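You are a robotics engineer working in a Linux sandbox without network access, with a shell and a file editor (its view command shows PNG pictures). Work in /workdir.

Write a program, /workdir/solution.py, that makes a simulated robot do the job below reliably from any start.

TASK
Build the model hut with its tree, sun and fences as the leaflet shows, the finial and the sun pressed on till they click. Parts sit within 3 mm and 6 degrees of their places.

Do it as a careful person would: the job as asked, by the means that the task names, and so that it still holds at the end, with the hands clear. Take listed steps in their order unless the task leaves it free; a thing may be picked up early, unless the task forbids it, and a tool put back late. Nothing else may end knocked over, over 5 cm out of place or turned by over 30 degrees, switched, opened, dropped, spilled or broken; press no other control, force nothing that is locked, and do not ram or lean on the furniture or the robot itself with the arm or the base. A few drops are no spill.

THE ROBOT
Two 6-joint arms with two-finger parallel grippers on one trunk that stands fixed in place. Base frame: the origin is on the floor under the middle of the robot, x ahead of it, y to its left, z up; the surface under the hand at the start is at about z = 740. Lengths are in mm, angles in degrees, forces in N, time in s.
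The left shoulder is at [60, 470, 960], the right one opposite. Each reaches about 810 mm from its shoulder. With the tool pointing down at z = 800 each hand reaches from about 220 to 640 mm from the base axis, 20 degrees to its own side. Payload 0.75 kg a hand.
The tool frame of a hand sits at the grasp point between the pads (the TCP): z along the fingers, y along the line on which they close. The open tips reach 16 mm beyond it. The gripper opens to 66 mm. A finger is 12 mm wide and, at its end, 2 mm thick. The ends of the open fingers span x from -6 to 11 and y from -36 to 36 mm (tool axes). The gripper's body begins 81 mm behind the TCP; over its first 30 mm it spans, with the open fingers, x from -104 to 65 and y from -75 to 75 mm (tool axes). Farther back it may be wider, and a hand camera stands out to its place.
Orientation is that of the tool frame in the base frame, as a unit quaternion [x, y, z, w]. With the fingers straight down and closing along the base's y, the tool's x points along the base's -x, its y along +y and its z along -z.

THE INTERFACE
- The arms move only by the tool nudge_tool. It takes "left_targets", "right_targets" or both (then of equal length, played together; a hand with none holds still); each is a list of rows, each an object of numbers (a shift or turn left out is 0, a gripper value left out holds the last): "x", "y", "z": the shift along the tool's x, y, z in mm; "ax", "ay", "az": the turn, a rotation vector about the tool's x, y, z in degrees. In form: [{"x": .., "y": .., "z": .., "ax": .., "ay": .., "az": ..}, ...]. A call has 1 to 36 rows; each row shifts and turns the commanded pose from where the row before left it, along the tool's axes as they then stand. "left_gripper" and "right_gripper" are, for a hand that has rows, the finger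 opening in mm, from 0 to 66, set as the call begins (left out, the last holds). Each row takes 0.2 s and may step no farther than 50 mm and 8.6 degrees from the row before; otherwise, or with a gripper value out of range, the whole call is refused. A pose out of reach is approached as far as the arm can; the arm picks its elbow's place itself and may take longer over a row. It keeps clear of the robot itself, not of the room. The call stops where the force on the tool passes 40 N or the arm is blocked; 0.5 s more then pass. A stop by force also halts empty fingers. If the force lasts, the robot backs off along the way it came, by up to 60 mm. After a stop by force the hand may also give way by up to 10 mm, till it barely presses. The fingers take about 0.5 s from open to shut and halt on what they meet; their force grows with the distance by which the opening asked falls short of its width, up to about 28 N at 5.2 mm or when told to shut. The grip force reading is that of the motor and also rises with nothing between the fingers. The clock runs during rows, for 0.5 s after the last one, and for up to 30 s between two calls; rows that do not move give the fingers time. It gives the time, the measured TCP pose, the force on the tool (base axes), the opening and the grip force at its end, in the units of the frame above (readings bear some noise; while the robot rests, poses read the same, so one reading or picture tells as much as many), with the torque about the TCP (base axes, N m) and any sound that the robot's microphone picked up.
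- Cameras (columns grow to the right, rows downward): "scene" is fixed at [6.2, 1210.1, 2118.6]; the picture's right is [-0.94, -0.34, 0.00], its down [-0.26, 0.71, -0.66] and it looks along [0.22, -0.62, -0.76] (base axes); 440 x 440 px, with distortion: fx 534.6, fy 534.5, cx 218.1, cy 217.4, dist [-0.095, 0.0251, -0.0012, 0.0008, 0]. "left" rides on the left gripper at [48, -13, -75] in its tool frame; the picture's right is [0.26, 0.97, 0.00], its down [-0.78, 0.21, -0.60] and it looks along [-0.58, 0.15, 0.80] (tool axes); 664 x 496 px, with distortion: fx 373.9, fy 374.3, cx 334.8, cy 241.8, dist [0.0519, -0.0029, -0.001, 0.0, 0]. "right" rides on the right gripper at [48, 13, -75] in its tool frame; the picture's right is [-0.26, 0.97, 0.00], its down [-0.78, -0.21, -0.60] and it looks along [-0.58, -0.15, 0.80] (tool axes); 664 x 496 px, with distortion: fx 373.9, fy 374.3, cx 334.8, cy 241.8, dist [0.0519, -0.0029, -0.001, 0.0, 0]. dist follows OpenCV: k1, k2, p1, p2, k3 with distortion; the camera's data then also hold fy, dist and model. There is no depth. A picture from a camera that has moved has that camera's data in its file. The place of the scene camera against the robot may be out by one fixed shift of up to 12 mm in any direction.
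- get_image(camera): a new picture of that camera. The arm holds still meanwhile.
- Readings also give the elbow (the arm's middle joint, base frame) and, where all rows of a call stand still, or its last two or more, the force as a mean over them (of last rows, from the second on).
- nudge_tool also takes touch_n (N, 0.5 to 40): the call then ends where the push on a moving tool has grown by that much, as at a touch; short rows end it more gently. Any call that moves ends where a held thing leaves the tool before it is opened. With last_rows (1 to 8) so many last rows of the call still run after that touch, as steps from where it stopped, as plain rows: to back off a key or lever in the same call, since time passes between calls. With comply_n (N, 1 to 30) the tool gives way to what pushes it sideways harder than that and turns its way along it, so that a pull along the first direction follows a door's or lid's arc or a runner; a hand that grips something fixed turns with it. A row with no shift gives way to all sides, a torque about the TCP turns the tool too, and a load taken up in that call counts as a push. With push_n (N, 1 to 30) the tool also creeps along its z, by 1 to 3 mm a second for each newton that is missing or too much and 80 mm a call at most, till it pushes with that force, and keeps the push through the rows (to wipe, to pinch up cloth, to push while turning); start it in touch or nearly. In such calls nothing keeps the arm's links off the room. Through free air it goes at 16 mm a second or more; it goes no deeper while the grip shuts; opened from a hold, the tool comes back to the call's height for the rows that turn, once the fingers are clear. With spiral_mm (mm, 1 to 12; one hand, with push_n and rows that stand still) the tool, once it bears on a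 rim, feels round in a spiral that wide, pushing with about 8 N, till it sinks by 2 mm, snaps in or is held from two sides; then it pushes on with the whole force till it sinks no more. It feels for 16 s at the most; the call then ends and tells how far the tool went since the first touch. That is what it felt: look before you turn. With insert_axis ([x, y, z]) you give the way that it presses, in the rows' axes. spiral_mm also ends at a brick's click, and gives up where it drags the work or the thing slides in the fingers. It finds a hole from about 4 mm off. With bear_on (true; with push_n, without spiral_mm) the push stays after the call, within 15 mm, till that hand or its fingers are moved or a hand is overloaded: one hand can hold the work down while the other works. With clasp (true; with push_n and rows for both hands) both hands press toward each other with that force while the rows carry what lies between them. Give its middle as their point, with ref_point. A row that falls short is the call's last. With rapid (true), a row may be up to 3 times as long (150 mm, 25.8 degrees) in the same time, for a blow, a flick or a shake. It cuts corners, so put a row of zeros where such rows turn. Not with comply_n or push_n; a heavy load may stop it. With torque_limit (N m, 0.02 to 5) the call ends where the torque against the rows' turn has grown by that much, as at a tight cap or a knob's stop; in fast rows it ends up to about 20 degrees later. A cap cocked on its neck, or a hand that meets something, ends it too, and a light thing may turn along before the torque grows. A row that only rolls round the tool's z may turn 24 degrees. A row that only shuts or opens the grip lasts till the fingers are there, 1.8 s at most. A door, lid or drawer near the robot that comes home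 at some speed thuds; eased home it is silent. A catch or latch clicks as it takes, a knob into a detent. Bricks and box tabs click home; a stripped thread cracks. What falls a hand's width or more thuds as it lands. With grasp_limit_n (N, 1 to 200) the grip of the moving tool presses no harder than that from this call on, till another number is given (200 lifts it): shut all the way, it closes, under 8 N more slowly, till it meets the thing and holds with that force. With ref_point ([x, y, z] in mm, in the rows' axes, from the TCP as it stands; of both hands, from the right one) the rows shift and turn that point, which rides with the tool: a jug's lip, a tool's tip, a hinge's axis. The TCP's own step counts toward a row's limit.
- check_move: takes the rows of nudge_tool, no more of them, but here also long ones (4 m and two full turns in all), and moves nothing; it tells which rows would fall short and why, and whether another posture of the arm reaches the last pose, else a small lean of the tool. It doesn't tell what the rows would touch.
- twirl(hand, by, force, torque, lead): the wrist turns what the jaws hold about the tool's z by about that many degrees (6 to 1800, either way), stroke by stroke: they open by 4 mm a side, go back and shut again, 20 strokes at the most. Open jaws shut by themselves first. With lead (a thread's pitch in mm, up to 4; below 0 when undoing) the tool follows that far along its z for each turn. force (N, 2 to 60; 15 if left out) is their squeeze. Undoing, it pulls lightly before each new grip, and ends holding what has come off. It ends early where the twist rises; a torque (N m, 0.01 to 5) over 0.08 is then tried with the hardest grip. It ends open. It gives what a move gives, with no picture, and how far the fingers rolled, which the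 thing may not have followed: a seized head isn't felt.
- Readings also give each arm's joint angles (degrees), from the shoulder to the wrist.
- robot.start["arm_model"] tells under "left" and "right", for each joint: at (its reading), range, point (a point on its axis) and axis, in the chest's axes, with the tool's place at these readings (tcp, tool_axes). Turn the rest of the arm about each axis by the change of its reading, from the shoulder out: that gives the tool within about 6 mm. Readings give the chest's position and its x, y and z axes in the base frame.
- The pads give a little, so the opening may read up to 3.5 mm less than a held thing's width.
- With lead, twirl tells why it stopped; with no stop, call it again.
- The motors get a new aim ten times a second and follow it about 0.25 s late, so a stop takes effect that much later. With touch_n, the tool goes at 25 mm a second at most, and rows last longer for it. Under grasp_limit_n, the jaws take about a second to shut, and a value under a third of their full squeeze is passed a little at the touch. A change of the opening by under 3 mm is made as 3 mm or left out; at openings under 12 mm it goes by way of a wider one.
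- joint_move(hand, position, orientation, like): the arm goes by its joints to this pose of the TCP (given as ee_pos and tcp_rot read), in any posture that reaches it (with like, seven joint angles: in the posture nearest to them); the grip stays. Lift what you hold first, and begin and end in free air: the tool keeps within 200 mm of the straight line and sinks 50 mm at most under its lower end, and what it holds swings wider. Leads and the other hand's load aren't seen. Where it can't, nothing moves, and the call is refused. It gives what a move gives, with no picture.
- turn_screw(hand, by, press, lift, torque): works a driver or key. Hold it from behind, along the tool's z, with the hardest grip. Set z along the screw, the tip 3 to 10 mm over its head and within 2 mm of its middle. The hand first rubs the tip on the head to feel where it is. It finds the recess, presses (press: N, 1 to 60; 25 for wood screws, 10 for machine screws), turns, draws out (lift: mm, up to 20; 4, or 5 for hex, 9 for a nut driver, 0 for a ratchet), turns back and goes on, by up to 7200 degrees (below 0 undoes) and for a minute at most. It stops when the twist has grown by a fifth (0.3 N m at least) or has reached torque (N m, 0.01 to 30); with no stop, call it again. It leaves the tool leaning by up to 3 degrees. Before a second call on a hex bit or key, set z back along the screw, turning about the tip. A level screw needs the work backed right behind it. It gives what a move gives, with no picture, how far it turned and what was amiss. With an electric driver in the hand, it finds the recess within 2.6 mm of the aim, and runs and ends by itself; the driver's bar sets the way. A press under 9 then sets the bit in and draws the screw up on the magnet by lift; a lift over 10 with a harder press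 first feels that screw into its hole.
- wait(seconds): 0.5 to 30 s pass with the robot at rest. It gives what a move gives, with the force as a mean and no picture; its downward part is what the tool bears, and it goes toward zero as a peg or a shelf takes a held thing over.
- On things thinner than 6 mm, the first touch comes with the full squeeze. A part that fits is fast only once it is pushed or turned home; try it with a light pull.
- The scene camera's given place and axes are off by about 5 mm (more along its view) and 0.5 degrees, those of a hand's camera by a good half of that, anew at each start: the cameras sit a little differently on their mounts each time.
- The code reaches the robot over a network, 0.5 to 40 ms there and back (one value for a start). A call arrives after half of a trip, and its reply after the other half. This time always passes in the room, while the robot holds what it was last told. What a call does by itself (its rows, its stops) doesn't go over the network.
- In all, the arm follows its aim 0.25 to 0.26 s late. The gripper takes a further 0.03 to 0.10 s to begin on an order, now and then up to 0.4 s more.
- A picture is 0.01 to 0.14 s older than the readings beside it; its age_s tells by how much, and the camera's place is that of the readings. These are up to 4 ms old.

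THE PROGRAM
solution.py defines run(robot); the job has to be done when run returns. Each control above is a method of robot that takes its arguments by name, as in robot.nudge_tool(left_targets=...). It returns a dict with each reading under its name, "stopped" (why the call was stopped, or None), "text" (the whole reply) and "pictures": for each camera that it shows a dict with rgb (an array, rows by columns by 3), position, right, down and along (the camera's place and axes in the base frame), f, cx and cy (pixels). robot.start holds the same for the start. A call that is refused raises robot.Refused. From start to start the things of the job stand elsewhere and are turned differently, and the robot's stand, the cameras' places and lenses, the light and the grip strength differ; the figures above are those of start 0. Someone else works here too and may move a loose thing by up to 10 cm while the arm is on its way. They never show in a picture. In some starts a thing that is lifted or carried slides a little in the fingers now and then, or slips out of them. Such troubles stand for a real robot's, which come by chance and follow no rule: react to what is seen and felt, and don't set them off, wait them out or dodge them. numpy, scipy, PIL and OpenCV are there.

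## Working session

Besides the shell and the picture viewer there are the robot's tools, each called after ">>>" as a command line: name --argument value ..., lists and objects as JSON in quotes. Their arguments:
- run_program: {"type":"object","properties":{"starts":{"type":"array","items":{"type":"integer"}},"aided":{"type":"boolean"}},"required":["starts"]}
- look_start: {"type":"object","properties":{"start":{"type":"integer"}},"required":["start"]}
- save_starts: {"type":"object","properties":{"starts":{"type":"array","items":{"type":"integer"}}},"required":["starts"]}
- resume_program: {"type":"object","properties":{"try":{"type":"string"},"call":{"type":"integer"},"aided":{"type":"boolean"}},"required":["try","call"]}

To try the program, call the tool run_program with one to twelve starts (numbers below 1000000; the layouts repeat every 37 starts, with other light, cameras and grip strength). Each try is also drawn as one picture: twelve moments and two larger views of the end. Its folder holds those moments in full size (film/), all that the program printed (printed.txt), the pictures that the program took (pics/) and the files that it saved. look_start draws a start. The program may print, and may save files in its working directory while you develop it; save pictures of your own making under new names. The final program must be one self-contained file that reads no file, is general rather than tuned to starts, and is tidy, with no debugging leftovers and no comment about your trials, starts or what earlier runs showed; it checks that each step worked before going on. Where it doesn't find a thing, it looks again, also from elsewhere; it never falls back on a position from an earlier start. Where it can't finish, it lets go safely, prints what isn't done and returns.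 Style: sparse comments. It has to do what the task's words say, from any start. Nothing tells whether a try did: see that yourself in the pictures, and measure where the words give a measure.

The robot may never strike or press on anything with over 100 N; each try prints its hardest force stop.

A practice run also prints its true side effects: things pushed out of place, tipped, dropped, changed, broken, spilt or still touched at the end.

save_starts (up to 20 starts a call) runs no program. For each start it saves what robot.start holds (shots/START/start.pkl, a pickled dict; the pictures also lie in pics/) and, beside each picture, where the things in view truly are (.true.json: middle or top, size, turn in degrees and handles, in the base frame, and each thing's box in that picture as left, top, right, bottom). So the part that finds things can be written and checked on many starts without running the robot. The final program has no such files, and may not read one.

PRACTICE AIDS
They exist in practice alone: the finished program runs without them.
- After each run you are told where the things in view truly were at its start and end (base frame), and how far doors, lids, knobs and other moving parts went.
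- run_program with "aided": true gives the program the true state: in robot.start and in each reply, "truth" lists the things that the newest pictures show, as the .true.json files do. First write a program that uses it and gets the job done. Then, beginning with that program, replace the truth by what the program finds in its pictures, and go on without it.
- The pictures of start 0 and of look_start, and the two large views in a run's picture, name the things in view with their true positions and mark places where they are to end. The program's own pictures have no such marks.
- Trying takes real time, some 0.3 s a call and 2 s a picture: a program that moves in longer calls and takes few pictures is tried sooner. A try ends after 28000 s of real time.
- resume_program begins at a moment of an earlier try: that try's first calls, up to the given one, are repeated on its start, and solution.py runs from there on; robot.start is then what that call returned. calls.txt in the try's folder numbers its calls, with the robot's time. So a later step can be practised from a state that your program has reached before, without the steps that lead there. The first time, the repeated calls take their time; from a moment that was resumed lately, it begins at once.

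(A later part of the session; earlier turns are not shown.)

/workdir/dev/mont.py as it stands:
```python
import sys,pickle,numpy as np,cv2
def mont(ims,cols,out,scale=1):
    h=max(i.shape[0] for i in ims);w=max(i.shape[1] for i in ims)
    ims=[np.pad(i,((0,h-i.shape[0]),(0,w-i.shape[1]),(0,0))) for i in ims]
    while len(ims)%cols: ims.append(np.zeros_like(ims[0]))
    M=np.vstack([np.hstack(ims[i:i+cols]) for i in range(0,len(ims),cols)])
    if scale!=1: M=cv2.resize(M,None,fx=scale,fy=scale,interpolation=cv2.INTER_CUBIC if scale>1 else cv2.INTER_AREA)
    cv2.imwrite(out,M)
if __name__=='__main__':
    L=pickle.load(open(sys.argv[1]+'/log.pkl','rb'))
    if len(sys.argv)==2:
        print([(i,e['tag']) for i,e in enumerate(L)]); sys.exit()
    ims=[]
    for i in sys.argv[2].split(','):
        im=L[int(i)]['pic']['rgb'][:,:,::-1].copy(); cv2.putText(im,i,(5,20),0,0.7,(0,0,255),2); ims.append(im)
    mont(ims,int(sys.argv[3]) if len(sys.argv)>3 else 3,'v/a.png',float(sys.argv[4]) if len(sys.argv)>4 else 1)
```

```bash
mkdir -p /workdir/src; cd /workdir; cat > src/a_geom.py <<'E'
"""Builds the model hut. Lengths in mm, angles in degrees, poses as 4 x 4 matrices."""
import itertools
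import math

import cv2
import numpy as np
from scipy.spatial import ConvexHull

DEG = math.pi / 180
EYE = np.eye(4)
UP = np.array([0.0, 0.0, 1.0])
DOWN = np.diag([-1.0, 1.0, -1.0])
TABLE = 740.0


class Trouble(Exception):
    pass


# ---------------------------------------------------------------- geometry

def rot(v):
    return cv2.Rodrigues(np.asarray(v, float) * DEG)[0]


def rotvec(R):
    return cv2.Rodrigues(np.ascontiguousarray(R))[0].ravel() / DEG


def rx(a):
    return rot((a, 0, 0))


def ry(a):
    return rot((0, a, 0))


def rz(a):
    return rot((0, 0, a))


def frame(p=(0, 0, 0), R=None):
    T = EYE.copy()
    T[:3, 3] = p
    if R is not None:
        T[:3, :3] = R
    return T


def turn(R):
    return frame(R=R)


def inv(T):
    return frame(-T[:3, :3].T @ T[:3, 3], T[:3, :3].T)


def twist(v):
    return frame(v[:3], rot(v[3:]))


def untwist(T):
    return np.r_[T[:3, 3], rotvec(T[:3, :3])]


def carry(T, P):
    return np.asarray(P, float) @ T[:3, :3].T + T[:3, 3]


def raised(T, dz):
    return frame((0, 0, dz)) @ T


def blend(A, B, w):
    return A @ twist(w * untwist(inv(A) @ B))


def adjoint(T):
    x, y, z = T[:3, 3] * DEG
    A = np.zeros((6, 6))
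    A[:3, :3] = A[3:, 3:] = T[:3, :3]
    A[:3, 3:] = np.array([[0, -z, y], [z, 0, -x], [-y, x, 0]]) @ T[:3, :3]
    return A


def norm(v):
    return np.linalg.norm(v, axis=-1)


def unit(v):
    return v / (np.linalg.norm(v, axis=-1, keepdims=True) + 1e-12)


def angle(a, b):
    return math.acos(np.clip(unit(a) @ unit(b), -1, 1)) / DEG


def heading(v):
    return math.atan2(v[1], v[0]) / DEG


def wrap(a):
    return (a + 180) % 360 - 180


def swing(a, b):
    """The shortest rotation that takes direction a to direction b."""
    axis = np.cross(a, b)
    if norm(axis) < 1e-6:
        axis = np.cross(a, (0.6, 0.8, 0.01))
    return rot(unit(axis) * angle(a, b))


def rect(w, h, x=0, y=0):
    return np.array([[-w, -h], [w, -h], [w, h], [-w, h]]) / 2 + (x, y)


def circle(r, x=0, y=0, n=40):
    a = np.arange(n) * 2 * np.pi / n
    return np.c_[np.cos(a), np.sin(a)] * r + (x, y)


def level(poly, z):
    return np.c_[poly, np.full(len(poly), z)]


SMOOTH, CREASE, RIM = 0, 1, 2


class Shape:
    """Edges to look for in pictures, and convex blocks that hide and obstruct."""

    def __init__(self, colour):
        self.colour = colour
        self.edges = np.zeros((0, 14))
        self.blocks = []
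        self.points = np.zeros((0, 3))

    def add(self, A, B, N1, N2, kind, painted=True, T=EYE):
        n = len(A)
        N1, N2 = (np.broadcast_to(N, (n, 3)) @ T[:3, :3].T for N in (N1, N2))
        A, B = carry(T, A), carry(T, B)
        cuts = np.ceil(norm(B - A) / 40).astype(int)
        i = np.repeat(np.arange(n), cuts)
        k = np.arange(len(i)) - np.repeat(np.cumsum(cuts) - cuts, cuts)
        step = (B - A)[i] / cuts[i, None]
        start = A[i] + k[:, None] * step
        rows = np.c_[start, start + step, N1[i], N2[i], np.broadcast_to(kind, n)[i], np.full(len(i), painted)]
        self.edges = np.vstack([self.edges, rows])
        return self

    def block(self, P):
        planes = np.unique(ConvexHull(P).equations.round(4), axis=0)
        middle = (P.min(0) + P.max(0)) / 2
        self.blocks.append((planes, middle, norm(P - middle).max()))
        self.points = np.vstack([self.points, P])
        self.middle = (self.points.min(0) + self.points.max(0)) / 2
        self.radius = norm(self.points - self.middle).max()
        return self

    def outline(self, poly, z, up=1, hole=False, painted=True, T=EYE):
        A = level(poly, z)
        B = np.roll(A, -1, 0)
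        side = unit(np.cross(B - A, -UP if hole else UP))
        return self.add(A, B, up * UP, side, RIM if hole else CREASE, painted, T)

    def prism(self, poly, z0, z1, bottom=True, T=EYE):
        self.outline(poly, z1, T=T)
        if bottom:
            self.outline(poly, z0, -1, T=T)
        A, B = level(poly, z1), level(poly, z0)
        side = unit(np.cross(np.roll(A, -1, 0) - A, UP))
        before = np.roll(side, 1, 0)
        convex = np.cross(before, side)[:, 2] > 0
        self.add(A[convex], B[convex], before[convex], side[convex], CREASE, T=T)
        return self.block(carry(T, np.r_[A, B]))

    def lathe(self, profile, sharp=(), painted=True):
        profile = np.array(profile, float)
        n = 96 if profile[:, 0].max() > 40 else 48
        ring = circle(1, n=n)
        between = unit(ring + np.roll(ring, -1, 0))
        V = np.array([level(ring * r, z) for r, z in profile])
        slope = unit(np.diff(profile, axis=0))
        N = np.array([level(between * dz, -dr) for dr, dz in slope])
        for k in range(len(slope)):
            if abs(slope[k, 1]) > 1e-6:
                self.add(V[k], V[k + 1], N[k], np.roll(N[k], 1, 0), SMOOTH, painted)
            if k:
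                self.add(V[k], np.roll(V[k], -1, 0), N[k], N[k - 1], CREASE if k in sharp else SMOOTH, painted)
        return self.block(V[:, ::n // 24].reshape(-1, 3))

    def hides(self, eye, P):
        out = np.zeros(len(P), bool)
        length = norm(P - eye)
        D = (P - eye) / length[:, None]
        for planes, middle, radius in self.blocks:
            t = D @ (middle - eye)
            i = np.flatnonzero(((middle - eye) @ (middle - eye) - t * t < radius ** 2) & (t - radius < length))
            if len(i):
                rate = D[i] @ planes[:, :3].T
                t = -(planes[:, :3] @ eye + planes[:, 3] + 0.3) / np.where(np.abs(rate) < 1e-9, 1e-9, rate)
                enter, leave = np.where(rate < 0, t, -1e9).max(1), np.where(rate >= 0, t, 1e9).min(1)
                out[i] |= (enter < leave) & (enter < length[i] - 1) & (leave > 0)
        return out

    def distance(self, balls, within=40):
        """Least gap between the shape and balls given as rows of x, y, z, radius."""
        least = within
        for planes, middle, radius in self.blocks:
            near = balls[norm(balls[:, :3] - middle) - balls[:, 3] < radius + least]
            if len(near):
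                least = min(least, ((near[:, :3] @ planes[:, :3].T + planes[:, 3]).max(1) - near[:, 3]).min())
        return least


E
cat > src/c_arm.py <<'E'
# ---------------------------------------------------------------- arms

LINKS = [((0, 0, 0), 2), ((0, 0, 0), 1), ((59.55, 0, 300), 1), ((0, 0, 300), 2), ((0, 0, 0), 1), ((0, 0, 0), 2)]
HAND_LENGTH = 199.75
JOINT_LOW = np.array([-150, -60, 18, -165, 12, -171])
JOINT_HIGH = np.array([150, 67, 165, 165, 121, 171])
STRETCH = 594
# Friction lets a joint rest anywhere in a band round its command.
BAND = np.array([0.33, 2.0, 0.85, 0.28, 0.45, 0.33])
BAND_MIDDLE = np.array([0, 0.8, -0.2, 0, 0.25, 0])
STIFFNESS = np.array([150, 265, 227, 78, 37, 10]) * DEG
OFFSET, SAG, BASE, TIP, DRIFT, MOUNT = (slice(*s) for s in ((0, 6), (6, 10), (10, 16), (16, 22), (22, 28), (28, 34)))
ARM_SIGMA = np.r_[[2.5] * 6, 0.1, 0.2, 0.8, 0.8, [6] * 3, [0.5] * 3, [0.4] * 3, [0.2] * 3,
                  [0.3] * 3, [0.1] * 3, [2.6] * 3, [0.35] * 3]
FINGER_TIP = 16.41


def chain(shoulder, q):
    T, out = frame(shoulder), []
    for (offset, axis), a in zip(LINKS, q):
        c, s = math.cos(a * DEG), math.sin(a * DEG)
        T = T @ frame(offset, ((c, -s, 0), (s, c, 0), (0, 0, 1)) if axis == 2 else ((c, 0, s), (0, 1, 0), (-s, 0, c)))
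        out.append(T)
    return out + [T @ frame((0, 0, HAND_LENGTH))]


def solve(shoulder, T):
    x, y, z = T[:3, 3] - HAND_LENGTH * T[:3, 2] - shoulder
    r = math.hypot(x, y)
    bend = math.acos(min(1, max(-1, (r * r + z * z - 305.85 ** 2 - 300 ** 2) / (2 * 305.85 * 300))))
    lean = math.atan2(r, z) - math.atan2(300 * math.sin(bend), 305.85 + 300 * math.cos(bend))
    waist = math.atan2(y, x)
    c, s, cp, sp = math.cos(waist), math.sin(waist), math.cos(lean + bend), math.sin(lean + bend)
    W = np.array([[c * cp, s * cp, -sp], [-s, c, 0], [c * sp, s * sp, cp]]) @ T[:3, :3]
    wrist = math.atan2(W[1, 2], W[0, 2]), math.acos(min(1, max(-1, W[2, 2]))), math.atan2(W[2, 1], -W[2, 0])
    return np.array([waist, lean, bend, *wrist]) / DEG + (0, -11.227, 11.227, 0, 0, 0)


def joint_twists(links):
    axes = np.array([T[:3, axis] for T, (_, axis) in zip(links, LINKS)])
    return np.c_[np.cross([T[:3, 3] for T in links[:6]], axes) * DEG, axes].T


def weight_torques(links):
    masses = [(1.0, links[2][:3, 3], 1), (0.8, links[3][:3, 3], 2), (0.6, carry(links[6], (0, 0, -110)), 4)]
    J = joint_twists(links) / DEG
    return np.array([sum(-0.01 * m * (J[2, j] + np.cross(J[3:, j], p * DEG)[2]) for m, p, last in masses if j <= last)
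                     for j in range(1, 5)])


def finger_section(depth):
    """Extent in x and y of a finger, measured from its pad, this far behind its tip."""
    knuckle = np.interp(depth, (42, 56, 72, 82), (0, 8, 5, 0))
    return (max(-1.35 - 0.359 * depth, -27), min(8.33 + 0.207 * depth + knuckle, 28), min(2.69 + 0.415 * depth, 24))


def finger_shape(side):
    shape = Shape('black')

    def at(x, y, depth):
        return np.array([[x, side * y, FINGER_TIP - depth]])

    lines = [(at(9.16, 4.35, 4), at(15.78, 17.63, 36), (-0.5, -0.5 * side, -0.7)),
             (at(6.8, 0, 0), at(0.15, 0, 0), (0, 0.7 * side, -0.7)),
             (at(-2.79, 0.4, 4), at(-22.89, 5.94, 60), (0.7, 0.7 * side, 0))]
    for A, B, inward in lines:
        shape.add(A, B, (0.7, 0, -0.7), inward, RIM)
    for depths in ((-0.6, 42), (42, 56, 75)):
        corners = []
        for d in depths:
            x0, x1, thick = finger_section(d)
            corners += [at(x, y, d) for x in (x0 - 0.8, x1 + 0.8) for y in (-0.8 + 0.07 * d, thick + 0.8)]
        shape.block(np.vstack(corners))
    return shape


def finger_balls():
    balls = []
    for d in (1, 4, 8, 13, 19, 26, 34, 43, 53, 64, 76, 88):
        x0, x1, thick = finger_section(d)
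        r = min(thick / 2, 5)
        for x in np.linspace(x0 + r, x1 - r, 3 if d < 30 else 5):
            balls += [(x, y, FINGER_TIP - d, r) for y in ((r,) if d < 10 else (r + 0.05 * d, thick - r))]
    return np.array(balls)


FINGER_BALLS = finger_balls()
BODY_BALLS = np.array([(x, y, z, 12) for x in (-13, 13) for y in np.linspace(-65, 65, 10) for z in (-92, -110)]
                      + [(54, y, -84, 15) for y in (-13, 13)] + [(34, 0, -94, 14), (-45, 0, -122, 20)]
                      + [(-82, y, z, 24) for y in (-10, 10) for z in (-112, -130)]
                      + [(0, 0, z, 38) for z in (-135, -165, -200)], float)


def hand_balls(gap):
    finger = FINGER_BALLS + (0, gap / 2, 0, 0)
    return np.vstack([finger, finger * (1, -1, 1, 1), BODY_BALLS])


def moved(T, balls):
    return np.c_[carry(T, balls[:, :3]), balls[:, 3]]


class Arm:
    """One arm: its readings, its command, and the model that turns readings into the true pose."""

    def __init__(self, side, robot, at):
        self.side, self.robot, self.at = side, robot, at
        self.sign = 1 if side == 'left' else -1
        self.shoulder = np.array([60.0, 470 * self.sign, 960])
        self.par = np.zeros(len(ARM_SIGMA))
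        self.note(robot.start)
        self.command = self.reading
        self.mount = inv(self.reading) @ camera_pose(robot.start['pictures'][side])
        self.band_middle, self.band_side = BAND_MIDDLE.copy(), np.zeros(6)
        self.seen_from, self.held, self.opening = self.q, None, 66

    def note(self, reply):
        x, y, z, w = unit(np.array(reply[self.side + '_tcp_rot'], float))
        self.reading = frame(reply[self.side + '_ee_pos'],
                             rot(unit(np.array([x, y, z])) * 2 * math.atan2(math.hypot(x, y, z), w) / DEG))
        self.q = solve(self.shoulder, self.reading)
        self.gap = reply[self.side + '_finger_gap']
        self.reply = reply

    def base(self):
        return frame(self.shoulder) @ twist(self.par[BASE]) @ frame(-self.shoulder)

    def error(self, q):
        load = weight_torques(chain(self.shoulder, q))
        return self.par[OFFSET] + np.r_[0, self.par[SAG] * load, 0], load

    def pose(self, q=None):
        q = self.q if q is None else q
        return self.base() @ chain(self.shoulder, q + self.error(q)[0])[6] @ twist(self.par[TIP] + self.par[DRIFT])

    def jacobian(self, size, q=None):
        q = self.q if q is None else q
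        error, load = self.error(q)
        links = chain(self.shoulder, q + error)
        J = np.zeros((6, len(self.par)))
        J[:, OFFSET] = adjoint(self.base()) @ joint_twists(links)
        J[:, SAG] = J[:, 1:5] * load
        J[:, BASE] = adjoint(frame(self.shoulder))
        J[:, TIP] = J[:, DRIFT] = adjoint(self.base() @ links[6])
        full = np.zeros((6, size))
        full[:, self.at] = J
        return full

    def eye(self):
        return self.mount @ twist(self.par[MOUNT])

    def joints(self, T, exact=True):
        """Joint readings that put the tool truly at T, or None where it is out of reach."""
        T = inv(self.base()) @ T @ inv(twist(self.par[TIP] + self.par[DRIFT]))
        if norm(T[:3, 3] - HAND_LENGTH * T[:3, 2] - self.shoulder) > STRETCH + 7 * exact:
            return None
        true = solve(self.shoulder, T)
        q = true - self.par[OFFSET]
        if exact:
            q = true - self.error(q)[0]
        return q if (q > JOINT_LOW - 2 * exact).all() and (q < JOINT_HIGH + 2 * exact).all() else None

    def balls(self, q=None, gap=None):
        q = self.q if q is None else q
        links = chain(self.shoulder, q + self.par[OFFSET])
        forearm = np.linspace(links[2][:3, 3], links[3][:3, 3], 6)
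        return np.vstack([moved(self.base() @ links[6], hand_balls(self.gap if gap is None else gap)), level(forearm, 45)])

    def send(self, poses, gap=None, rest=0, **options):
        rows, last = [], self.command
        for T in poses:
            step = untwist(inv(last) @ T)
            n = int(max(norm(step[:3]) / 49, norm(step[3:]) / 8.5)) + 1
            for A, B in itertools.pairwise([blend(last, T, k / n) for k in range(n + 1)]):
                rows.append(dict(zip(('x', 'y', 'z', 'ax', 'ay', 'az'), map(float, untwist(inv(A) @ B)))))
            last = T
        rows += [{'x': 0.0}] * rest
        if gap is not None:
            self.opening = options[self.side + '_gripper'] = float(np.clip(gap, 0, 66))
        for k in range(0, len(rows), 36):
            self.note(self.robot.nudge_tool(**{self.side + '_targets': rows[k:k + 36]}, **options))
            if self.reply['stopped'] or 'out of reach' in self.reply['text']:
                self.command, self.band_side = self.reading, np.zeros(6)
                return False
        self.command = last
        return True

    def follow(self, path, force=None, learn=0.7, **options):
        """Goes through joint positions, leading each joint across its friction band."""
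        poses, q = [], self.q
        for target in path:
            self.band_side = np.clip(self.band_side + (target - q) / 0.06, -1, 1)
            q = target
            aim = q - self.band_middle + self.band_side * BAND / 2
            if force is not None:
                links = chain(self.shoulder, q)
                J = adjoint(frame(-links[6][:3, 3])) @ joint_twists(links)
                aim = aim + J[:3].T @ force / DEG / 1000 / STIFFNESS
            aim[2] = max(aim[2], 16)
            poses.append(chain(self.shoulder, aim)[6])
        done = self.send(poses, **options)
        if done and force is None:
            self.band_middle = np.clip(self.band_middle + learn * (self.q - q), BAND_MIDDLE - 2, BAND_MIDDLE + 2)
        return done

    def line(self, T, step=12, **options):
        A = self.pose()
        way = untwist(inv(A) @ T)
        n = int(max(norm(way[:3]) / step, norm(way[3:]) / 5)) + 1
        path = [self.joints(blend(A, T, k / n)) for k in range(1, n + 1)]
        if path[-1] is None:
            raise Trouble('out of reach')
        return self.follow([q for q in path if q is not None], **options)

    def sweep(self, stations, **options):
        path, q = [], self.q
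        for target in stations:
            way = untwist(inv(chain(self.shoulder, q)[6]) @ chain(self.shoulder, target)[6])
            pace = 28 if self.held else 36
            n = int(max(norm(way[:3]) / pace, norm(way[3:]) / 7, np.abs(target - q).max() / 7.5)) + 2
            shares = np.cumsum(np.r_[0.5, np.ones(n - 1), 0.4])
            path += [q + (target - q) * w for w in shares / shares[-1]]
            q = target
        return self.follow(path, **options)

    def grip(self, gap, rest=3):
        return self.send([], gap, rest)


def camera_pose(picture):
    U, _, V = np.linalg.svd(np.c_[picture['right'], picture['down'], picture['along']])
    return frame(picture['position'], U @ V)


E
cat > src/t_survey.py <<'E'
import pickle
def view(arm, target, dist, yaw, tilt, roll=0):
    az = heading(np.array(target) - arm.shoulder)
    R = rz(az + yaw) @ ry(-tilt) @ DOWN @ rz(roll)
    a = unit(np.array([-0.5, 0.135 * arm.sign, 0.86]))
    return frame(np.array(target) - dist * (R @ a) - R @ arm.mount[:3, 3], R)
def run(robot):
    log = []; lag = []
    A = {s: Arm(s, robot, None) for s in ('left', 'right')}
    def go(a, T):
        q = a.joints(T)
        if q is None: print('skip', T[:3, 3]); return False
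        a.sweep([q], rest=1); lag.append((a.side, a.q - q, a.band_middle.copy(), a.band_side.copy(), q)); return True
    def pic(a, tag):
        r = robot.get_image(camera=a.side)
        log.append(dict(cam=a.side, tag=tag, pic=r['pictures'][a.side], last={k: v for k, v in a.reply.items() if k != 'pictures'}))
    for s, a in A.items(): pic(a, 'start')
    go(A['right'], frame((300, -470, 1060), DOWN))
    a = A['left']
    for t, d, y, ti, r in (((470, 70, 760), 430, 0, -5, 0), ((470, 70, 760), 380, 0, 0, -45), ((470, 240, 760), 380, 0, -20, 30), ((470, 400, 760), 400, 0, -25, 0), ((470, 400, 760), 380, 0, -15, 60), ((470, 560, 760), 380, 0, -20, -40)):
        if go(a, view(a, t, d, y, ti, r)): pic(a, 'L')
    go(a, frame((300, 470, 1060), DOWN))
    a = A['right']
    for t, d, y, ti, r in (((470, 70, 760), 430, 0, 10, 0), ((470, 70, 760), 380, 0, 15, 45), ((470, -100, 760), 380, 0, -10, -30), ((470, -270, 760), 400, 0, -25, 0), ((470, -270, 760), 380, 0, -15, -60), ((470, -430, 760), 380, 0, -20, 40)):
        if go(a, view(a, t, d, y, ti, r)): pic(a, 'R')
    # servo statistics
    rng = np.random.default_rng(0); rec = []
    for k in range(3):
        T = frame((400 + 30 * k, -300 + 130 * k, 960), rz(20 * k) @ ry(-10 * k) @ DOWN); go(a, raised(T, 40))
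        for j in range(8):
            G = raised(T, -2 * j); a.line(G); rec.append(untwist(inv(G) @ a.pose()))
    np.set_printoptions(precision=1, suppress=True, linewidth=200)
    pickle.dump(log, open('log.pkl', 'wb')); pickle.dump((lag, rec), open('lag.pkl', 'wb'))
E
cat src/a_geom.py src/c_arm.py src/t_survey.py > solution.py; python3 - <<'E'
import pickle,numpy as np
import solution as S
class R:
    start=pickle.load(open('shots/0/start.pkl','rb'))
    def nudge_tool(s,**k): return {**s.start,'stopped':None,'text':''}
    def get_image(s,camera): return s.start
import os; os.makedirs('/tmp/x',exist_ok=True); r=R(); os.chdir('/tmp/x'); S.run(r)
a=S.Arm('left',r,None); print(a.q, r.start['left_joint angles'], a.pose()[:3,3], a.mount, S.weight_torques(S.chain(a.shoulder,a.q)))
E
```

```text
skip [ 431.03893284 -243.34830851 1067.26853138]
[-19.3   0.5  92.6   0.1  87.4 -19.3] [19.3, 0.5, 0.0, 92.6, 0.0, 87.5, 19.2] [ 399.6  351.2 1043.6] [[  0.3  -0.8  -0.6  48.3]
 [  1.    0.2   0.2 -12.2]
 [  0.   -0.6   0.8 -74.2]
 [  0.    0.    0.    1. ]] [ 5.7  4.2 -0.  -0. ]
```

```bash
cd /workdir; sed -i 's/((470, 70, 760), 430, 0, 10, 0), ((470, 70, 760), 380, 0, 15, 45)/((470, 70, 760), 400, 0, 20, 0), ((470, 70, 760), 340, 0, 25, 45)/' src/t_survey.py; cat src/a_geom.py src/c_arm.py src/t_survey.py > solution.py
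```

```text
(no output)
```

>>> run_program --starts '[5,8,15,17,29,34]'

```text
start 5: the program ran to its end; ended at 69 s after 53 calls; force stops 0; side effects: none; picture: runs/007_start5/film.png
truly, at the start (base frame, mm): model lawn middle [538.0, 78.0, 753.0], turned -91.0 degrees; grooved corner post middle [396.0, 510.0, 789.0], turned -94.0 degrees; grooved corner post middle [392.0, 454.0, 789.0], turned -94.0 degrees; grooved corner post middle [389.0, 398.0, 789.0], turned -94.0 degrees; grooved corner post middle [385.0, 342.0, 789.0], turned -94.0 degrees; door wall middle [532.0, 471.0, 783.0], turned -94.0 degrees; window wall middle [524.0, 362.0, 783.0], turned -94.0 degrees; plain wall middle [607.0, 466.0, 783.0], turned -94.0 degrees; plain wall middle [599.0, 356.0, 783.0], turned -94.0 degrees; picket fence middle [460.0, 476.0, 770.0], turned -94.0 degrees; picket fence middle [452.0, 367.0, 770.0], turned -94.0 degrees; large roof tier middle [582.0, -180.0, 772.0], turned -88.0 degrees; medium roof tier middle [428.0, -177.0, 776.0], turned -88.0 degrees; small roof tier middle [393.0, -336.0, 775.0], turned 89.0 degrees; tree trunk middle [505.0, -329.0, 801.0], turned -88.0 degrees; large tree crown middle [562.0, -315.0, 769.0], turned -88.0 degrees
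truly, at the end (base frame, mm): model lawn middle [538.0, 78.0, 753.0], turned -91.0 degrees; grooved corner post middle [396.0, 510.0, 789.0], turned -94.0 degrees; grooved corner post middle [392.0, 454.0, 789.0], turned -94.0 degrees; grooved corner post middle [389.0, 398.0, 789.0], turned -94.0 degrees; grooved corner post middle [385.0, 342.0, 789.0], turned -94.0 degrees; door wall middle [532.0, 471.0, 783.0], turned -94.0 degrees; window wall middle [524.0, 362.0, 783.0], turned -94.0 degrees; plain wall middle [607.0, 466.0, 783.0], turned -94.0 degrees; plain wall middle [599.0, 356.0, 783.0], turned -94.0 degrees; picket fence middle [460.0, 476.0, 770.0], turned -94.0 degrees; picket fence middle [452.0, 367.0, 770.0], turned -94.0 degrees; large roof tier middle [582.0, -180.0, 772.0], turned -88.0 degrees; medium roof tier middle [428.0, -177.0, 776.0], turned -88.0 degrees; small roof tier middle [393.0, -336.0, 775.0], turned 89.0 degrees; large tree crown middle [562.0, -315.0, 769.0], turned -88.0 degrees; small tree crown middle [678.0, -343.0, 762.0], turned 117.0 degrees
skip [ 431.05570276 -243.45914438 1067.61223884]

start 8: the program ran to its end; ended at 70 s after 53 calls; force stops 0; side effects: none; picture: runs/007_start8/film.png
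truly, at the start (base frame, mm): model lawn middle [430.0, -12.0, 753.0], turned 80.0 degrees; grooved corner post middle [302.0, 379.0, 789.0], turned -90.0 degrees; grooved corner post middle [302.0, 323.0, 789.0], turned -90.0 degrees; grooved corner post middle [302.0, 267.0, 789.0], turned -90.0 degrees; grooved corner post middle [302.0, 211.0, 789.0], turned -90.0 degrees; door wall middle [440.0, 350.0, 783.0], turned -90.0 degrees; window wall middle [440.0, 240.0, 783.0], turned -90.0 degrees; plain wall middle [515.0, 350.0, 783.0], turned -90.0 degrees; plain wall middle [515.0, 240.0, 783.0], turned -90.0 degrees; picket fence middle [368.0, 350.0, 770.0], turned -90.0 degrees; picket fence middle [368.0, 240.0, 770.0], turned -90.0 degrees; large roof tier middle [484.0, -299.0, 772.0], turned -90.0 degrees; medium roof tier middle [330.0, -291.0, 776.0], turned -90.0 degrees; small roof tier middle [312.0, -419.0, 775.0], turned -90.0 degrees; tree trunk middle [402.0, -445.0, 801.0], turned -90.0 degrees; small tree crown middle [600.0, -341.0, 753.0], turned -178.0 degrees
truly, at the end (base frame, mm): model lawn middle [430.0, -12.0, 753.0], turned 80.0 degrees; grooved corner post middle [302.0, 379.0, 789.0], turned -90.0 degrees; grooved corner post middle [302.0, 323.0, 789.0], turned -90.0 degrees; grooved corner post middle [302.0, 267.0, 789.0], turned -90.0 degrees; grooved corner post middle [302.0, 211.0, 789.0], turned -90.0 degrees; door wall middle [440.0, 350.0, 783.0], turned -90.0 degrees; window wall middle [440.0, 240.0, 783.0], turned -90.0 degrees; plain wall middle [515.0, 350.0, 783.0], turned -90.0 degrees; picket fence middle [368.0, 350.0, 770.0], turned -90.0 degrees; picket fence middle [368.0, 240.0, 770.0], turned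 -90.0 degrees; large roof tier middle [484.0, -299.0, 772.0], turned -90.0 degrees; medium roof tier middle [330.0, -291.0, 776.0], turned -90.0 degrees; small roof tier middle [312.0, -419.0, 775.0], turned -90.0 degrees; tree trunk middle [402.0, -445.0, 801.0], turned -90.0 degrees; large tree crown middle [460.0, -433.0, 769.0], turned -90.0 degrees; sun pole middle [478.0, 295.0, 821.0], turned -90.0 degrees
skip [ 431.03172549 -243.51665244 1067.33351032]

start 15: the program ran to its end; ended at 71 s after 53 calls; force stops 0; side effects: none; picture: runs/007_start15/film.png
truly, at the start (base frame, mm): model lawn middle [528.0, 95.0, 753.0], turned 92.0 degrees; grooved corner post middle [332.0, 504.0, 789.0], turned -89.0 degrees; grooved corner post middle [333.0, 448.0, 789.0], turned -89.0 degrees; grooved corner post middle [334.0, 392.0, 789.0], turned -89.0 degrees; grooved corner post middle [335.0, 336.0, 789.0], turned -89.0 degrees; door wall middle [470.0, 478.0, 783.0], turned -89.0 degrees; window wall middle [473.0, 368.0, 783.0], turned -89.0 degrees; plain wall middle [548.0, 370.0, 783.0], turned -89.0 degrees; picket fence middle [398.0, 477.0, 770.0], turned -89.0 degrees; picket fence middle [401.0, 367.0, 770.0], turned -89.0 degrees; large roof tier middle [551.0, -169.0, 772.0], turned -92.0 degrees; medium roof tier middle [397.0, -155.0, 776.0], turned -92.0 degrees; small roof tier middle [375.0, -283.0, 775.0], turned -92.0 degrees; tree trunk middle [464.0, -312.0, 801.0], turned -92.0 degrees; large tree crown middle [522.0, -302.0, 769.0], turned -92.0 degrees; small tree crown middle [589.0, -356.0, 762.0], turned -163.0 degrees
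truly, at the end (base frame, mm): model lawn middle [528.0, 95.0, 753.0], turned 92.0 degrees; grooved corner post middle [332.0, 504.0, 789.0], turned -89.0 degrees; grooved corner post middle [333.0, 448.0, 789.0], turned -89.0 degrees; grooved corner post middle [334.0, 392.0, 789.0], turned -89.0 degrees; grooved corner post middle [335.0, 336.0, 789.0], turned -89.0 degrees; door wall middle [470.0, 478.0, 783.0], turned -89.0 degrees; window wall middle [473.0, 368.0, 783.0], turned -89.0 degrees; plain wall middle [545.0, 480.0, 783.0], turned -89.0 degrees; plain wall middle [548.0, 370.0, 783.0], turned -89.0 degrees; picket fence middle [398.0, 477.0, 770.0], turned -89.0 degrees; picket fence middle [401.0, 367.0, 770.0], turned -89.0 degrees; large roof tier middle [551.0, -169.0, 772.0], turned -92.0 degrees; medium roof tier middle [397.0, -155.0, 776.0], turned -92.0 degrees; small roof tier middle [375.0, -283.0, 775.0], turned -92.0 degrees; tree trunk middle [464.0, -312.0, 801.0], turned -92.0 degrees; large tree crown middle [522.0, -302.0, 769.0], turned -92.0 degrees
skip [ 431.00339037 -243.36290061 1067.6114791 ]

start 17: the program ran to its end; ended at 68 s after 53 calls; force stops 0; side effects: none; picture: runs/007_start17/film.png
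truly, at the start (base frame, mm): model lawn middle [478.0, 56.0, 753.0], turned -85.0 degrees; grooved corner post middle [334.0, 515.0, 789.0], turned -85.0 degrees; grooved corner post middle [339.0, 459.0, 789.0], turned -85.0 degrees; grooved corner post middle [344.0, 403.0, 789.0], turned -85.0 degrees; grooved corner post middle [350.0, 348.0, 789.0], turned -85.0 degrees; door wall middle [474.0, 499.0, 783.0], turned -85.0 degrees; window wall middle [484.0, 390.0, 783.0], turned -85.0 degrees; plain wall middle [548.0, 506.0, 783.0], turned -85.0 degrees; plain wall middle [559.0, 397.0, 783.0], turned -85.0 degrees; picket fence middle [402.0, 492.0, 770.0], turned -85.0 degrees; picket fence middle [412.0, 383.0, 770.0], turned -85.0 degrees; large roof tier middle [534.0, -199.0, 772.0], turned -90.0 degrees; medium roof tier middle [380.0, -191.0, 776.0], turned -90.0 degrees; small roof tier middle [362.0, -319.0, 775.0], turned -90.0 degrees; tree trunk middle [452.0, -345.0, 801.0], turned -90.0 degrees; large tree crown middle [512.0, -382.0, 763.0], turned -52.0 degrees
truly, at the end (base frame, mm): model lawn middle [478.0, 56.0, 753.0], turned -85.0 degrees; grooved corner post middle [334.0, 515.0, 789.0], turned -85.0 degrees; grooved corner post middle [339.0, 459.0, 789.0], turned -85.0 degrees; grooved corner post middle [344.0, 403.0, 789.0], turned -85.0 degrees; grooved corner post middle [350.0, 348.0, 789.0], turned -85.0 degrees; door wall middle [474.0, 499.0, 783.0], turned -85.0 degrees; window wall middle [484.0, 390.0, 783.0], turned -85.0 degrees; plain wall middle [548.0, 506.0, 783.0], turned -85.0 degrees; plain wall middle [559.0, 397.0, 783.0], turned -85.0 degrees; picket fence middle [402.0, 492.0, 770.0], turned -85.0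 degrees; picket fence middle [412.0, 383.0, 770.0], turned -85.0 degrees; large roof tier middle [534.0, -199.0, 772.0], turned -90.0 degrees; medium roof tier middle [380.0, -191.0, 776.0], turned -90.0 degrees; small roof tier middle [362.0, -319.0, 775.0], turned -90.0 degrees; tree trunk middle [452.0, -345.0, 801.0], turned -90.0 degrees; large tree crown middle [512.0, -382.0, 763.0], turned -52.0 degrees
skip [ 431.24407461 -243.42216907 1067.77648669]

start 29: the program ran to its end; ended at 70 s after 53 calls; force stops 0; side effects: none; picture: runs/007_start29/film.png
truly, at the start (base frame, mm): model lawn middle [459.0, 95.0, 753.0], turned -163.0 degrees; grooved corner post middle [364.0, 546.0, 789.0], turned -97.0 degrees; grooved corner post middle [357.0, 491.0, 789.0], turned -97.0 degrees; grooved corner post middle [350.0, 435.0, 789.0], turned -97.0 degrees; grooved corner post middle [342.0, 379.0, 789.0], turned -97.0 degrees; door wall middle [497.0, 500.0, 783.0], turned -97.0 degrees; window wall middle [483.0, 390.0, 783.0], turned -97.0 degrees; plain wall middle [571.0, 490.0, 783.0], turned -97.0 degrees; plain wall middle [557.0, 381.0, 783.0], turned -97.0 degrees; picket fence middle [426.0, 509.0, 770.0], turned -97.0 degrees; picket fence middle [412.0, 400.0, 770.0], turned -97.0 degrees; large roof tier middle [530.0, -154.0, 772.0], turned -88.0 degrees; medium roof tier middle [376.0, -151.0, 776.0], turned -88.0 degrees; small roof tier middle [363.0, -280.0, 775.0], turned -88.0 degrees; tree trunk middle [454.0, -302.0, 801.0], turned -88.0 degrees; large tree crown middle [511.0, -288.0, 769.0], turned -88.0 degrees
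truly, at the end (base frame, mm): model lawn middle [459.0, 95.0, 753.0], turned -163.0 degrees; grooved corner post middle [364.0, 546.0, 789.0], turned -97.0 degrees; grooved corner post middle [357.0, 491.0, 789.0], turned -97.0 degrees; grooved corner post middle [350.0, 435.0, 789.0], turned -97.0 degrees; grooved corner post middle [342.0, 379.0, 789.0], turned -97.0 degrees; door wall middle [497.0, 500.0, 783.0], turned -97.0 degrees; window wall middle [483.0, 390.0, 783.0], turned -97.0 degrees; plain wall middle [571.0, 490.0, 783.0], turned -97.0 degrees; plain wall middle [557.0, 381.0, 783.0], turned -97.0 degrees; picket fence middle [426.0, 509.0, 770.0], turned -97.0 degrees; picket fence middle [412.0, 400.0, 770.0], turned -97.0 degrees; large roof tier middle [530.0, -154.0, 772.0], turned -88.0 degrees; medium roof tier middle [376.0, -151.0, 776.0], turned -88.0 degrees; small roof tier middle [363.0, -280.0, 775.0], turned -88.0 degrees; tree trunk middle [454.0, -302.0, 801.0], turned -88.0 degrees; large tree crown middle [511.0, -288.0, 769.0], turned -88.0 degrees
skip [ 431.08040186 -243.450354   1067.42968265]

start 34: the program ran to its end; ended at 67 s after 51 calls; force stops 0; side effects: none; picture: runs/007_start34/film.png
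truly, at the start (base frame, mm): model lawn middle [479.0, 136.0, 753.0], turned -92.0 degrees; grooved corner post middle [295.0, 577.0, 789.0], turned -91.0 degrees; grooved corner post middle [294.0, 521.0, 789.0], turned -91.0 degrees; grooved corner post middle [293.0, 465.0, 789.0], turned -91.0 degrees; grooved corner post middle [293.0, 409.0, 789.0], turned -91.0 degrees; door wall middle [432.0, 546.0, 783.0], turned -91.0 degrees; window wall middle [431.0, 436.0, 783.0], turned -91.0 degrees; plain wall middle [507.0, 546.0, 783.0], turned -91.0 degrees; plain wall middle [506.0, 436.0, 783.0], turned -91.0 degrees; picket fence middle [360.0, 547.0, 770.0], turned -91.0 degrees; picket fence middle [359.0, 437.0, 770.0], turned -91.0 degrees; large roof tier middle [488.0, -123.0, 772.0], turned -89.0 degrees; medium roof tier middle [333.0, -117.0, 776.0], turned -89.0 degrees; small roof tier middle [320.0, -309.0, 772.0], turned 174.0 degrees; tree trunk middle [408.0, -270.0, 801.0], turned -89.0 degrees; large tree crown middle [466.0, -257.0, 769.0], turned -89.0 degrees
truly, at the end (base frame, mm): model lawn middle [479.0, 136.0, 753.0], turned -92.0 degrees; grooved corner post middle [295.0, 577.0, 789.0], turned -91.0 degrees; grooved corner post middle [294.0, 521.0, 789.0], turned -91.0 degrees; grooved corner post middle [293.0, 465.0, 789.0], turned -91.0 degrees; grooved corner post middle [293.0, 409.0, 789.0], turned -91.0 degrees; door wall middle [432.0, 546.0, 783.0], turned -91.0 degrees; window wall middle [431.0, 436.0, 783.0], turned -91.0 degrees; plain wall middle [507.0, 546.0, 783.0], turned -91.0 degrees; plain wall middle [506.0, 436.0, 783.0], turned -91.0 degrees; picket fence middle [360.0, 547.0, 770.0], turned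 -91.0 degrees; picket fence middle [359.0, 437.0, 770.0], turned -91.0 degrees; large roof tier middle [488.0, -123.0, 772.0], turned -89.0 degrees; medium roof tier middle [333.0, -117.0, 776.0], turned -89.0 degrees; small roof tier middle [320.0, -309.0, 772.0], turned 174.0 degrees; tree trunk middle [408.0, -270.0, 801.0], turned -89.0 degrees; large tree crown middle [466.0, -257.0, 769.0], turned -89.0 degrees
skip [ 439.88315028  362.84869194 1067.34405957]
skip [ 431.31035193 -243.22169444 1067.68120626]
```

```bash
ls /workdir/runs
```

```text
002_start1
004_start0
005_start0
006_start0
007_start15
007_start17
007_start29
007_start34
007_start5
007_start8
```

```bash
cd /workdir; python3 - <<'E'
import sys,pickle,numpy as np; sys.path.insert(0,'dev')
from mont import *
np.set_printoptions(precision=1,suppress=True,linewidth=200)
ims=[]
for s in (5,8,15,17,29,34):
    L=pickle.load(open(f'runs/007_start{s}/log.pkl','rb'))
    lag,rec=pickle.load(open(f'runs/007_start{s}/lag.pkl','rb')); rec=np.array(rec).reshape(3,8,6)
    print(s,'first',np.abs(rec[:,0]).mean(0),'rest rms',np.sqrt((rec[:,2:]**2).mean((0,1))).round(2).tolist(),'mean',rec[:,2:].mean((0,1)),'sweep',np.sqrt((np.array([l[1] for l in lag])**2).mean(0)).round(2).tolist(), lag[-1][2])
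    if s==5: print(rec[1])
    ims+=[L[i]['pic']['rgb'][:,:,::-1] for i in (2,5,-3)] if s in (5,15,29,34) else []
mont(ims,4,'v/a.png',0.75)
E
```

```text
5 first [0.5 0.5 0.7 0.1 0.2 0.2] rest rms [0.44, 0.5, 0.9, 0.11, 0.11, 0.17] mean [ 0.  -0.   0.1  0.   0.  -0. ] sweep [0.47, 0.39, 0.34, 0.53, 0.28, 0.5] [-0.   0.3 -0.   0.2  0.3  0. ]
[[-0.4 -0.7 -0.8  0.   0.1  0.2]
 [ 0.2  0.4  0.7  0.  -0.1 -0. ]
 [-0.1  0.7 -0.8  0.  -0.1 -0.2]
 [-0.3 -1.1  0.2 -0.1  0.2  0.2]
 [ 0.6  0.8  0.7  0.3  0.2 -0.3]
 [ 0.1  0.1  2.   0.1  0.  -0.1]
 [-0.6 -0.6  0.6 -0.2 -0.1  0.1]
 [ 0.2  0.1 -0.8  0.  -0.1  0.1]]
8 first [0.8 0.6 0.4 0.2 0.2 0.1] rest rms [0.51, 0.72, 0.73, 0.15, 0.17, 0.08] mean [-0.   0.   0.1  0.   0.   0. ] sweep [0.38, 0.54, 0.4, 0.49, 0.24, 0.48] [-0.   0.3  0.3  0.2  0.2  0.2]
15 first [0.3 0.6 0.8 0.1 0.  0.2] rest rms [0.51, 0.77, 1.05, 0.12, 0.19, 0.13] mean [ 0.1 -0.1  0.2  0.   0.  -0. ] sweep [0.37, 0.46, 0.48, 0.54, 0.44, 0.46] [-0.   0.4  0.   0.3  0.  -0. ]
17 first [0.5 0.2 0.4 0.2 0.2 0.2] rest rms [0.48, 0.5, 1.0, 0.16, 0.14, 0.17] mean [-0.1  0.2 -0.  -0.  -0.1  0. ] sweep [0.47, 0.49, 0.48, 0.5, 0.36, 0.62] [-0.   0.2  0.2  0.1  0.1  0.1]
29 first [1.3 1.3 1.6 0.  0.2 0.3] rest rms [1.02, 0.5, 1.46, 0.17, 0.21, 0.21] mean [ 0.1 -0.   0.2  0.   0.  -0. ] sweep [0.33, 0.45, 0.62, 0.47, 0.38, 0.37] [-0.1  0.6  0.1  0.5 -0.1 -0.2]
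34 first [0.6 0.6 0.6 0.1 0.1 0.2] rest rms [0.58, 0.6, 0.69, 0.14, 0.17, 0.18] mean [ 0.  -0.   0.2 -0.  -0.  -0. ] sweep [0.51, 0.44, 0.43, 0.54, 0.36, 0.54] [-0.   0.3  0.1  0.4  0.  -0.1]
```

View /workdir/v/a.png

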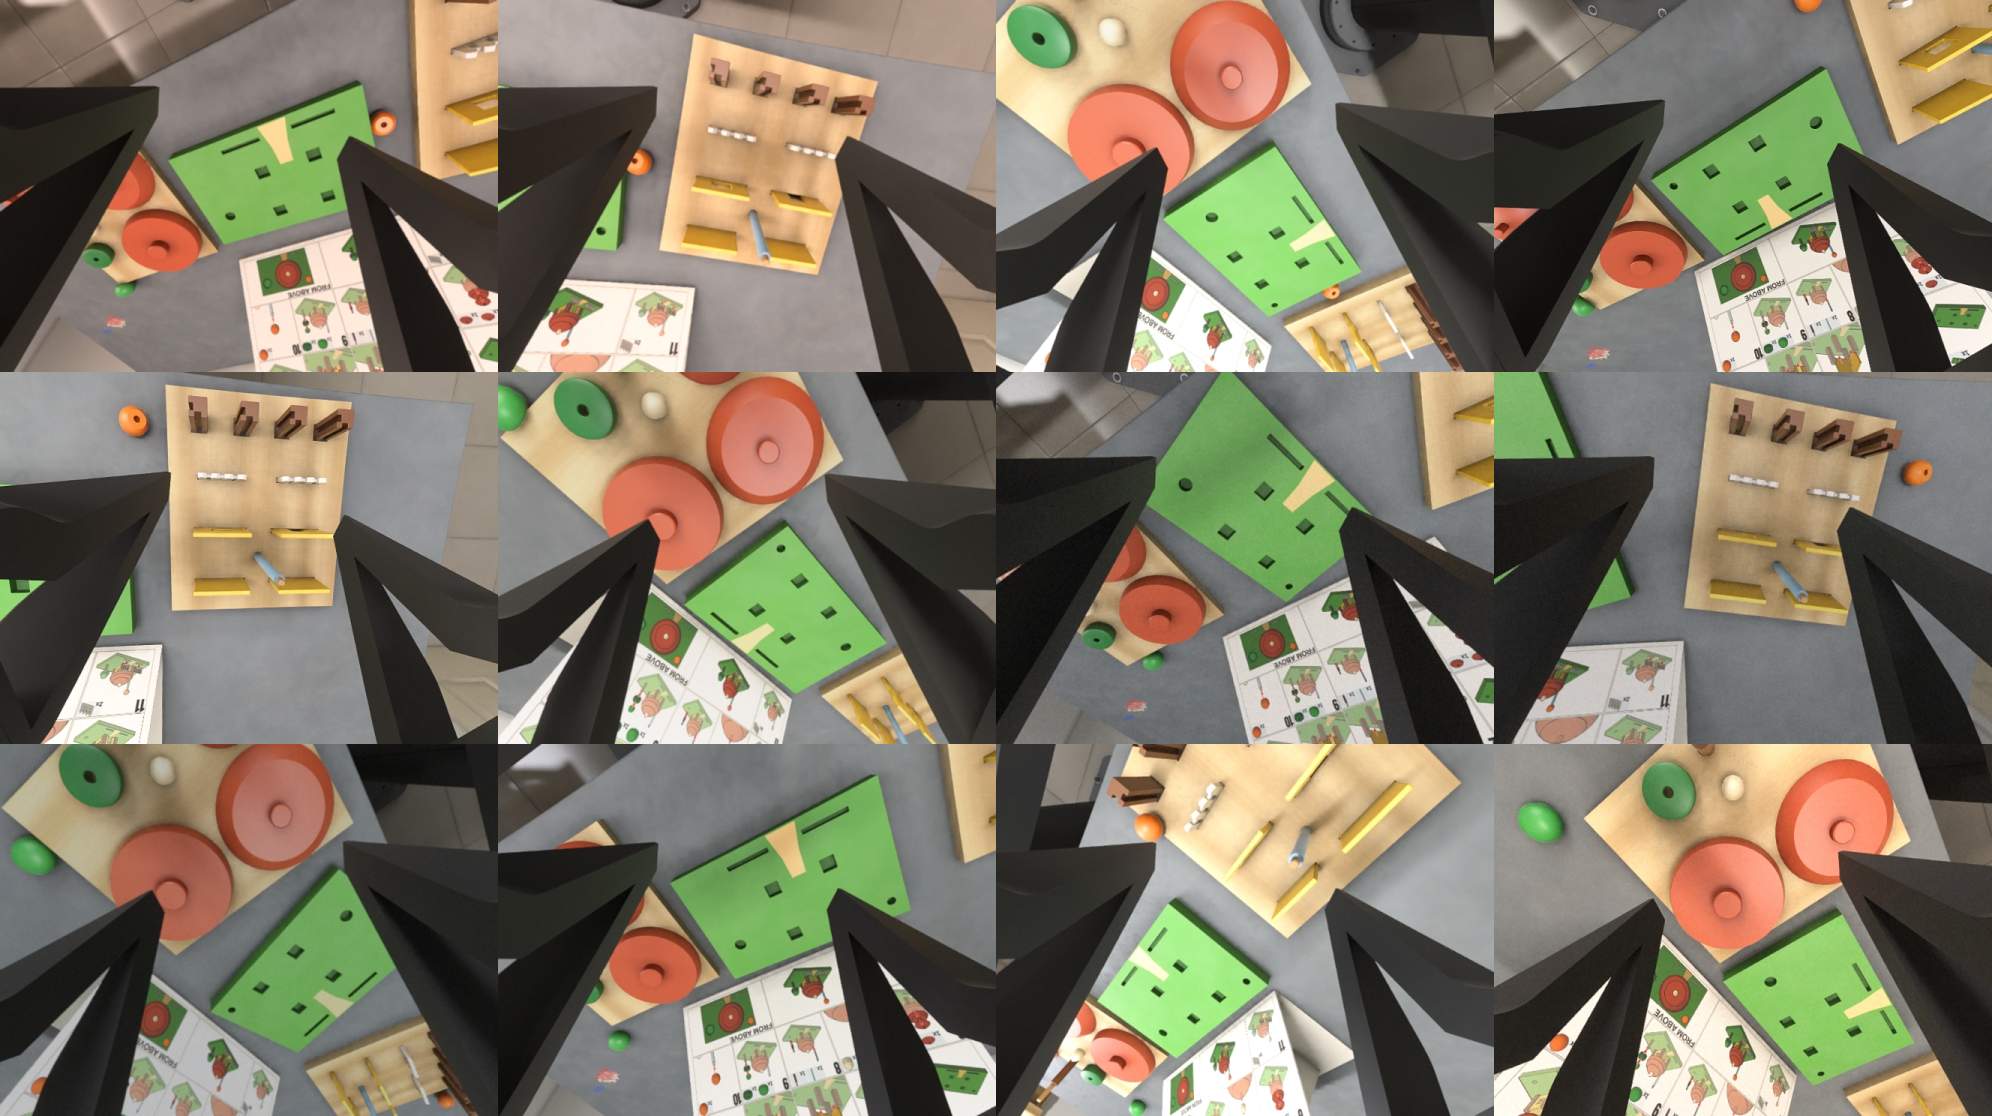

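```bash
cd /workdir; cat > dev/col.py <<'E'
import sys,pickle,numpy as np,cv2; sys.path.insert(0,'dev')
from mont import *
ims=[]
for s in (5,8,15,17,29,34):
    L=pickle.load(open(f'runs/007_start{s}/log.pkl','rb'))
    for cam in ('left','right'):
        P=np.vstack([cv2.blur(e['pic']['rgb'],(3,3))[::3,::3].reshape(-1,3) for e in L if e['cam']==cam]).astype(np.float32)
        v=P.max(1); sat=1-P.min(1)/np.maximum(v,1); g=P[(v>85)&(v<200)&(sat<.22)]
        m=np.median(g/g[:,1:2],0); print(s,cam,m.round(3),[int(np.median(x[(x.max(1)>85)&(np.ptp(x,axis=1)<25)&(x.max(1)<200)])) for x in (e['pic']['rgb'].reshape(-1,3) for e in L if e['cam']==cam)])
        Q=P[v>45]/m; hsv=cv2.cvtColor(Q[None].astype(np.float32),cv2.COLOR_RGB2HSV)[0]
        H=np.histogram2d(hsv[:,1],(hsv[:,0]+20)%360,bins=(50,125),range=((0,1),(0,250)))[0]
        im=cv2.applyColorMap(np.uint8(np.clip(np.log1p(H)*36,0,255)),cv2.COLORMAP_TURBO)[::-1]; im=cv2.resize(im,(500,200),interpolation=cv2.INTER_NEAREST)
        for h in range(0,230,20): cv2.putText(im,str(h),((h+20)*2-6,10),0,.33,(255,255,255)); im[12:16,(h+20)*2]=255
        ims.append(im)
mont(ims,4,'v/a.png')
E
python3 dev/col.py
```

```text
5 left [1.064 1.    0.977] [126, 126, 128, 135, 154, 142, 140]
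5 right [0.988 1.    1.006] [168, 146, 131, 156, 171, 164]
8 left [0.993 1.    1.   ] [108, 120, 105, 134, 138, 130, 145]
8 right [0.993 1.    1.02 ] [121, 130, 119, 118, 131, 147]
15 left [1.    1.    1.006] [113, 121, 115, 145, 146, 132, 136]
15 right [0.994 1.    0.992] [132, 128, 110, 138, 147, 146]
17 left [0.974 1.    1.006] [118, 114, 115, 122, 145, 145, 134]
17 right [1.    1.    1.037] [163, 153, 159, 170, 126, 105]
29 left [0.982 1.    1.013] [109, 116, 115, 135, 121, 127, 116]
29 right [0.965 1.    1.011] [118, 112, 107, 116, 126, 122]
34 left [0.98 1.   1.  ] [148, 125, 121, 147, 162, 142]
34 right [1.028 1.    0.958] [130, 141, 115, 139, 144, 139]
```

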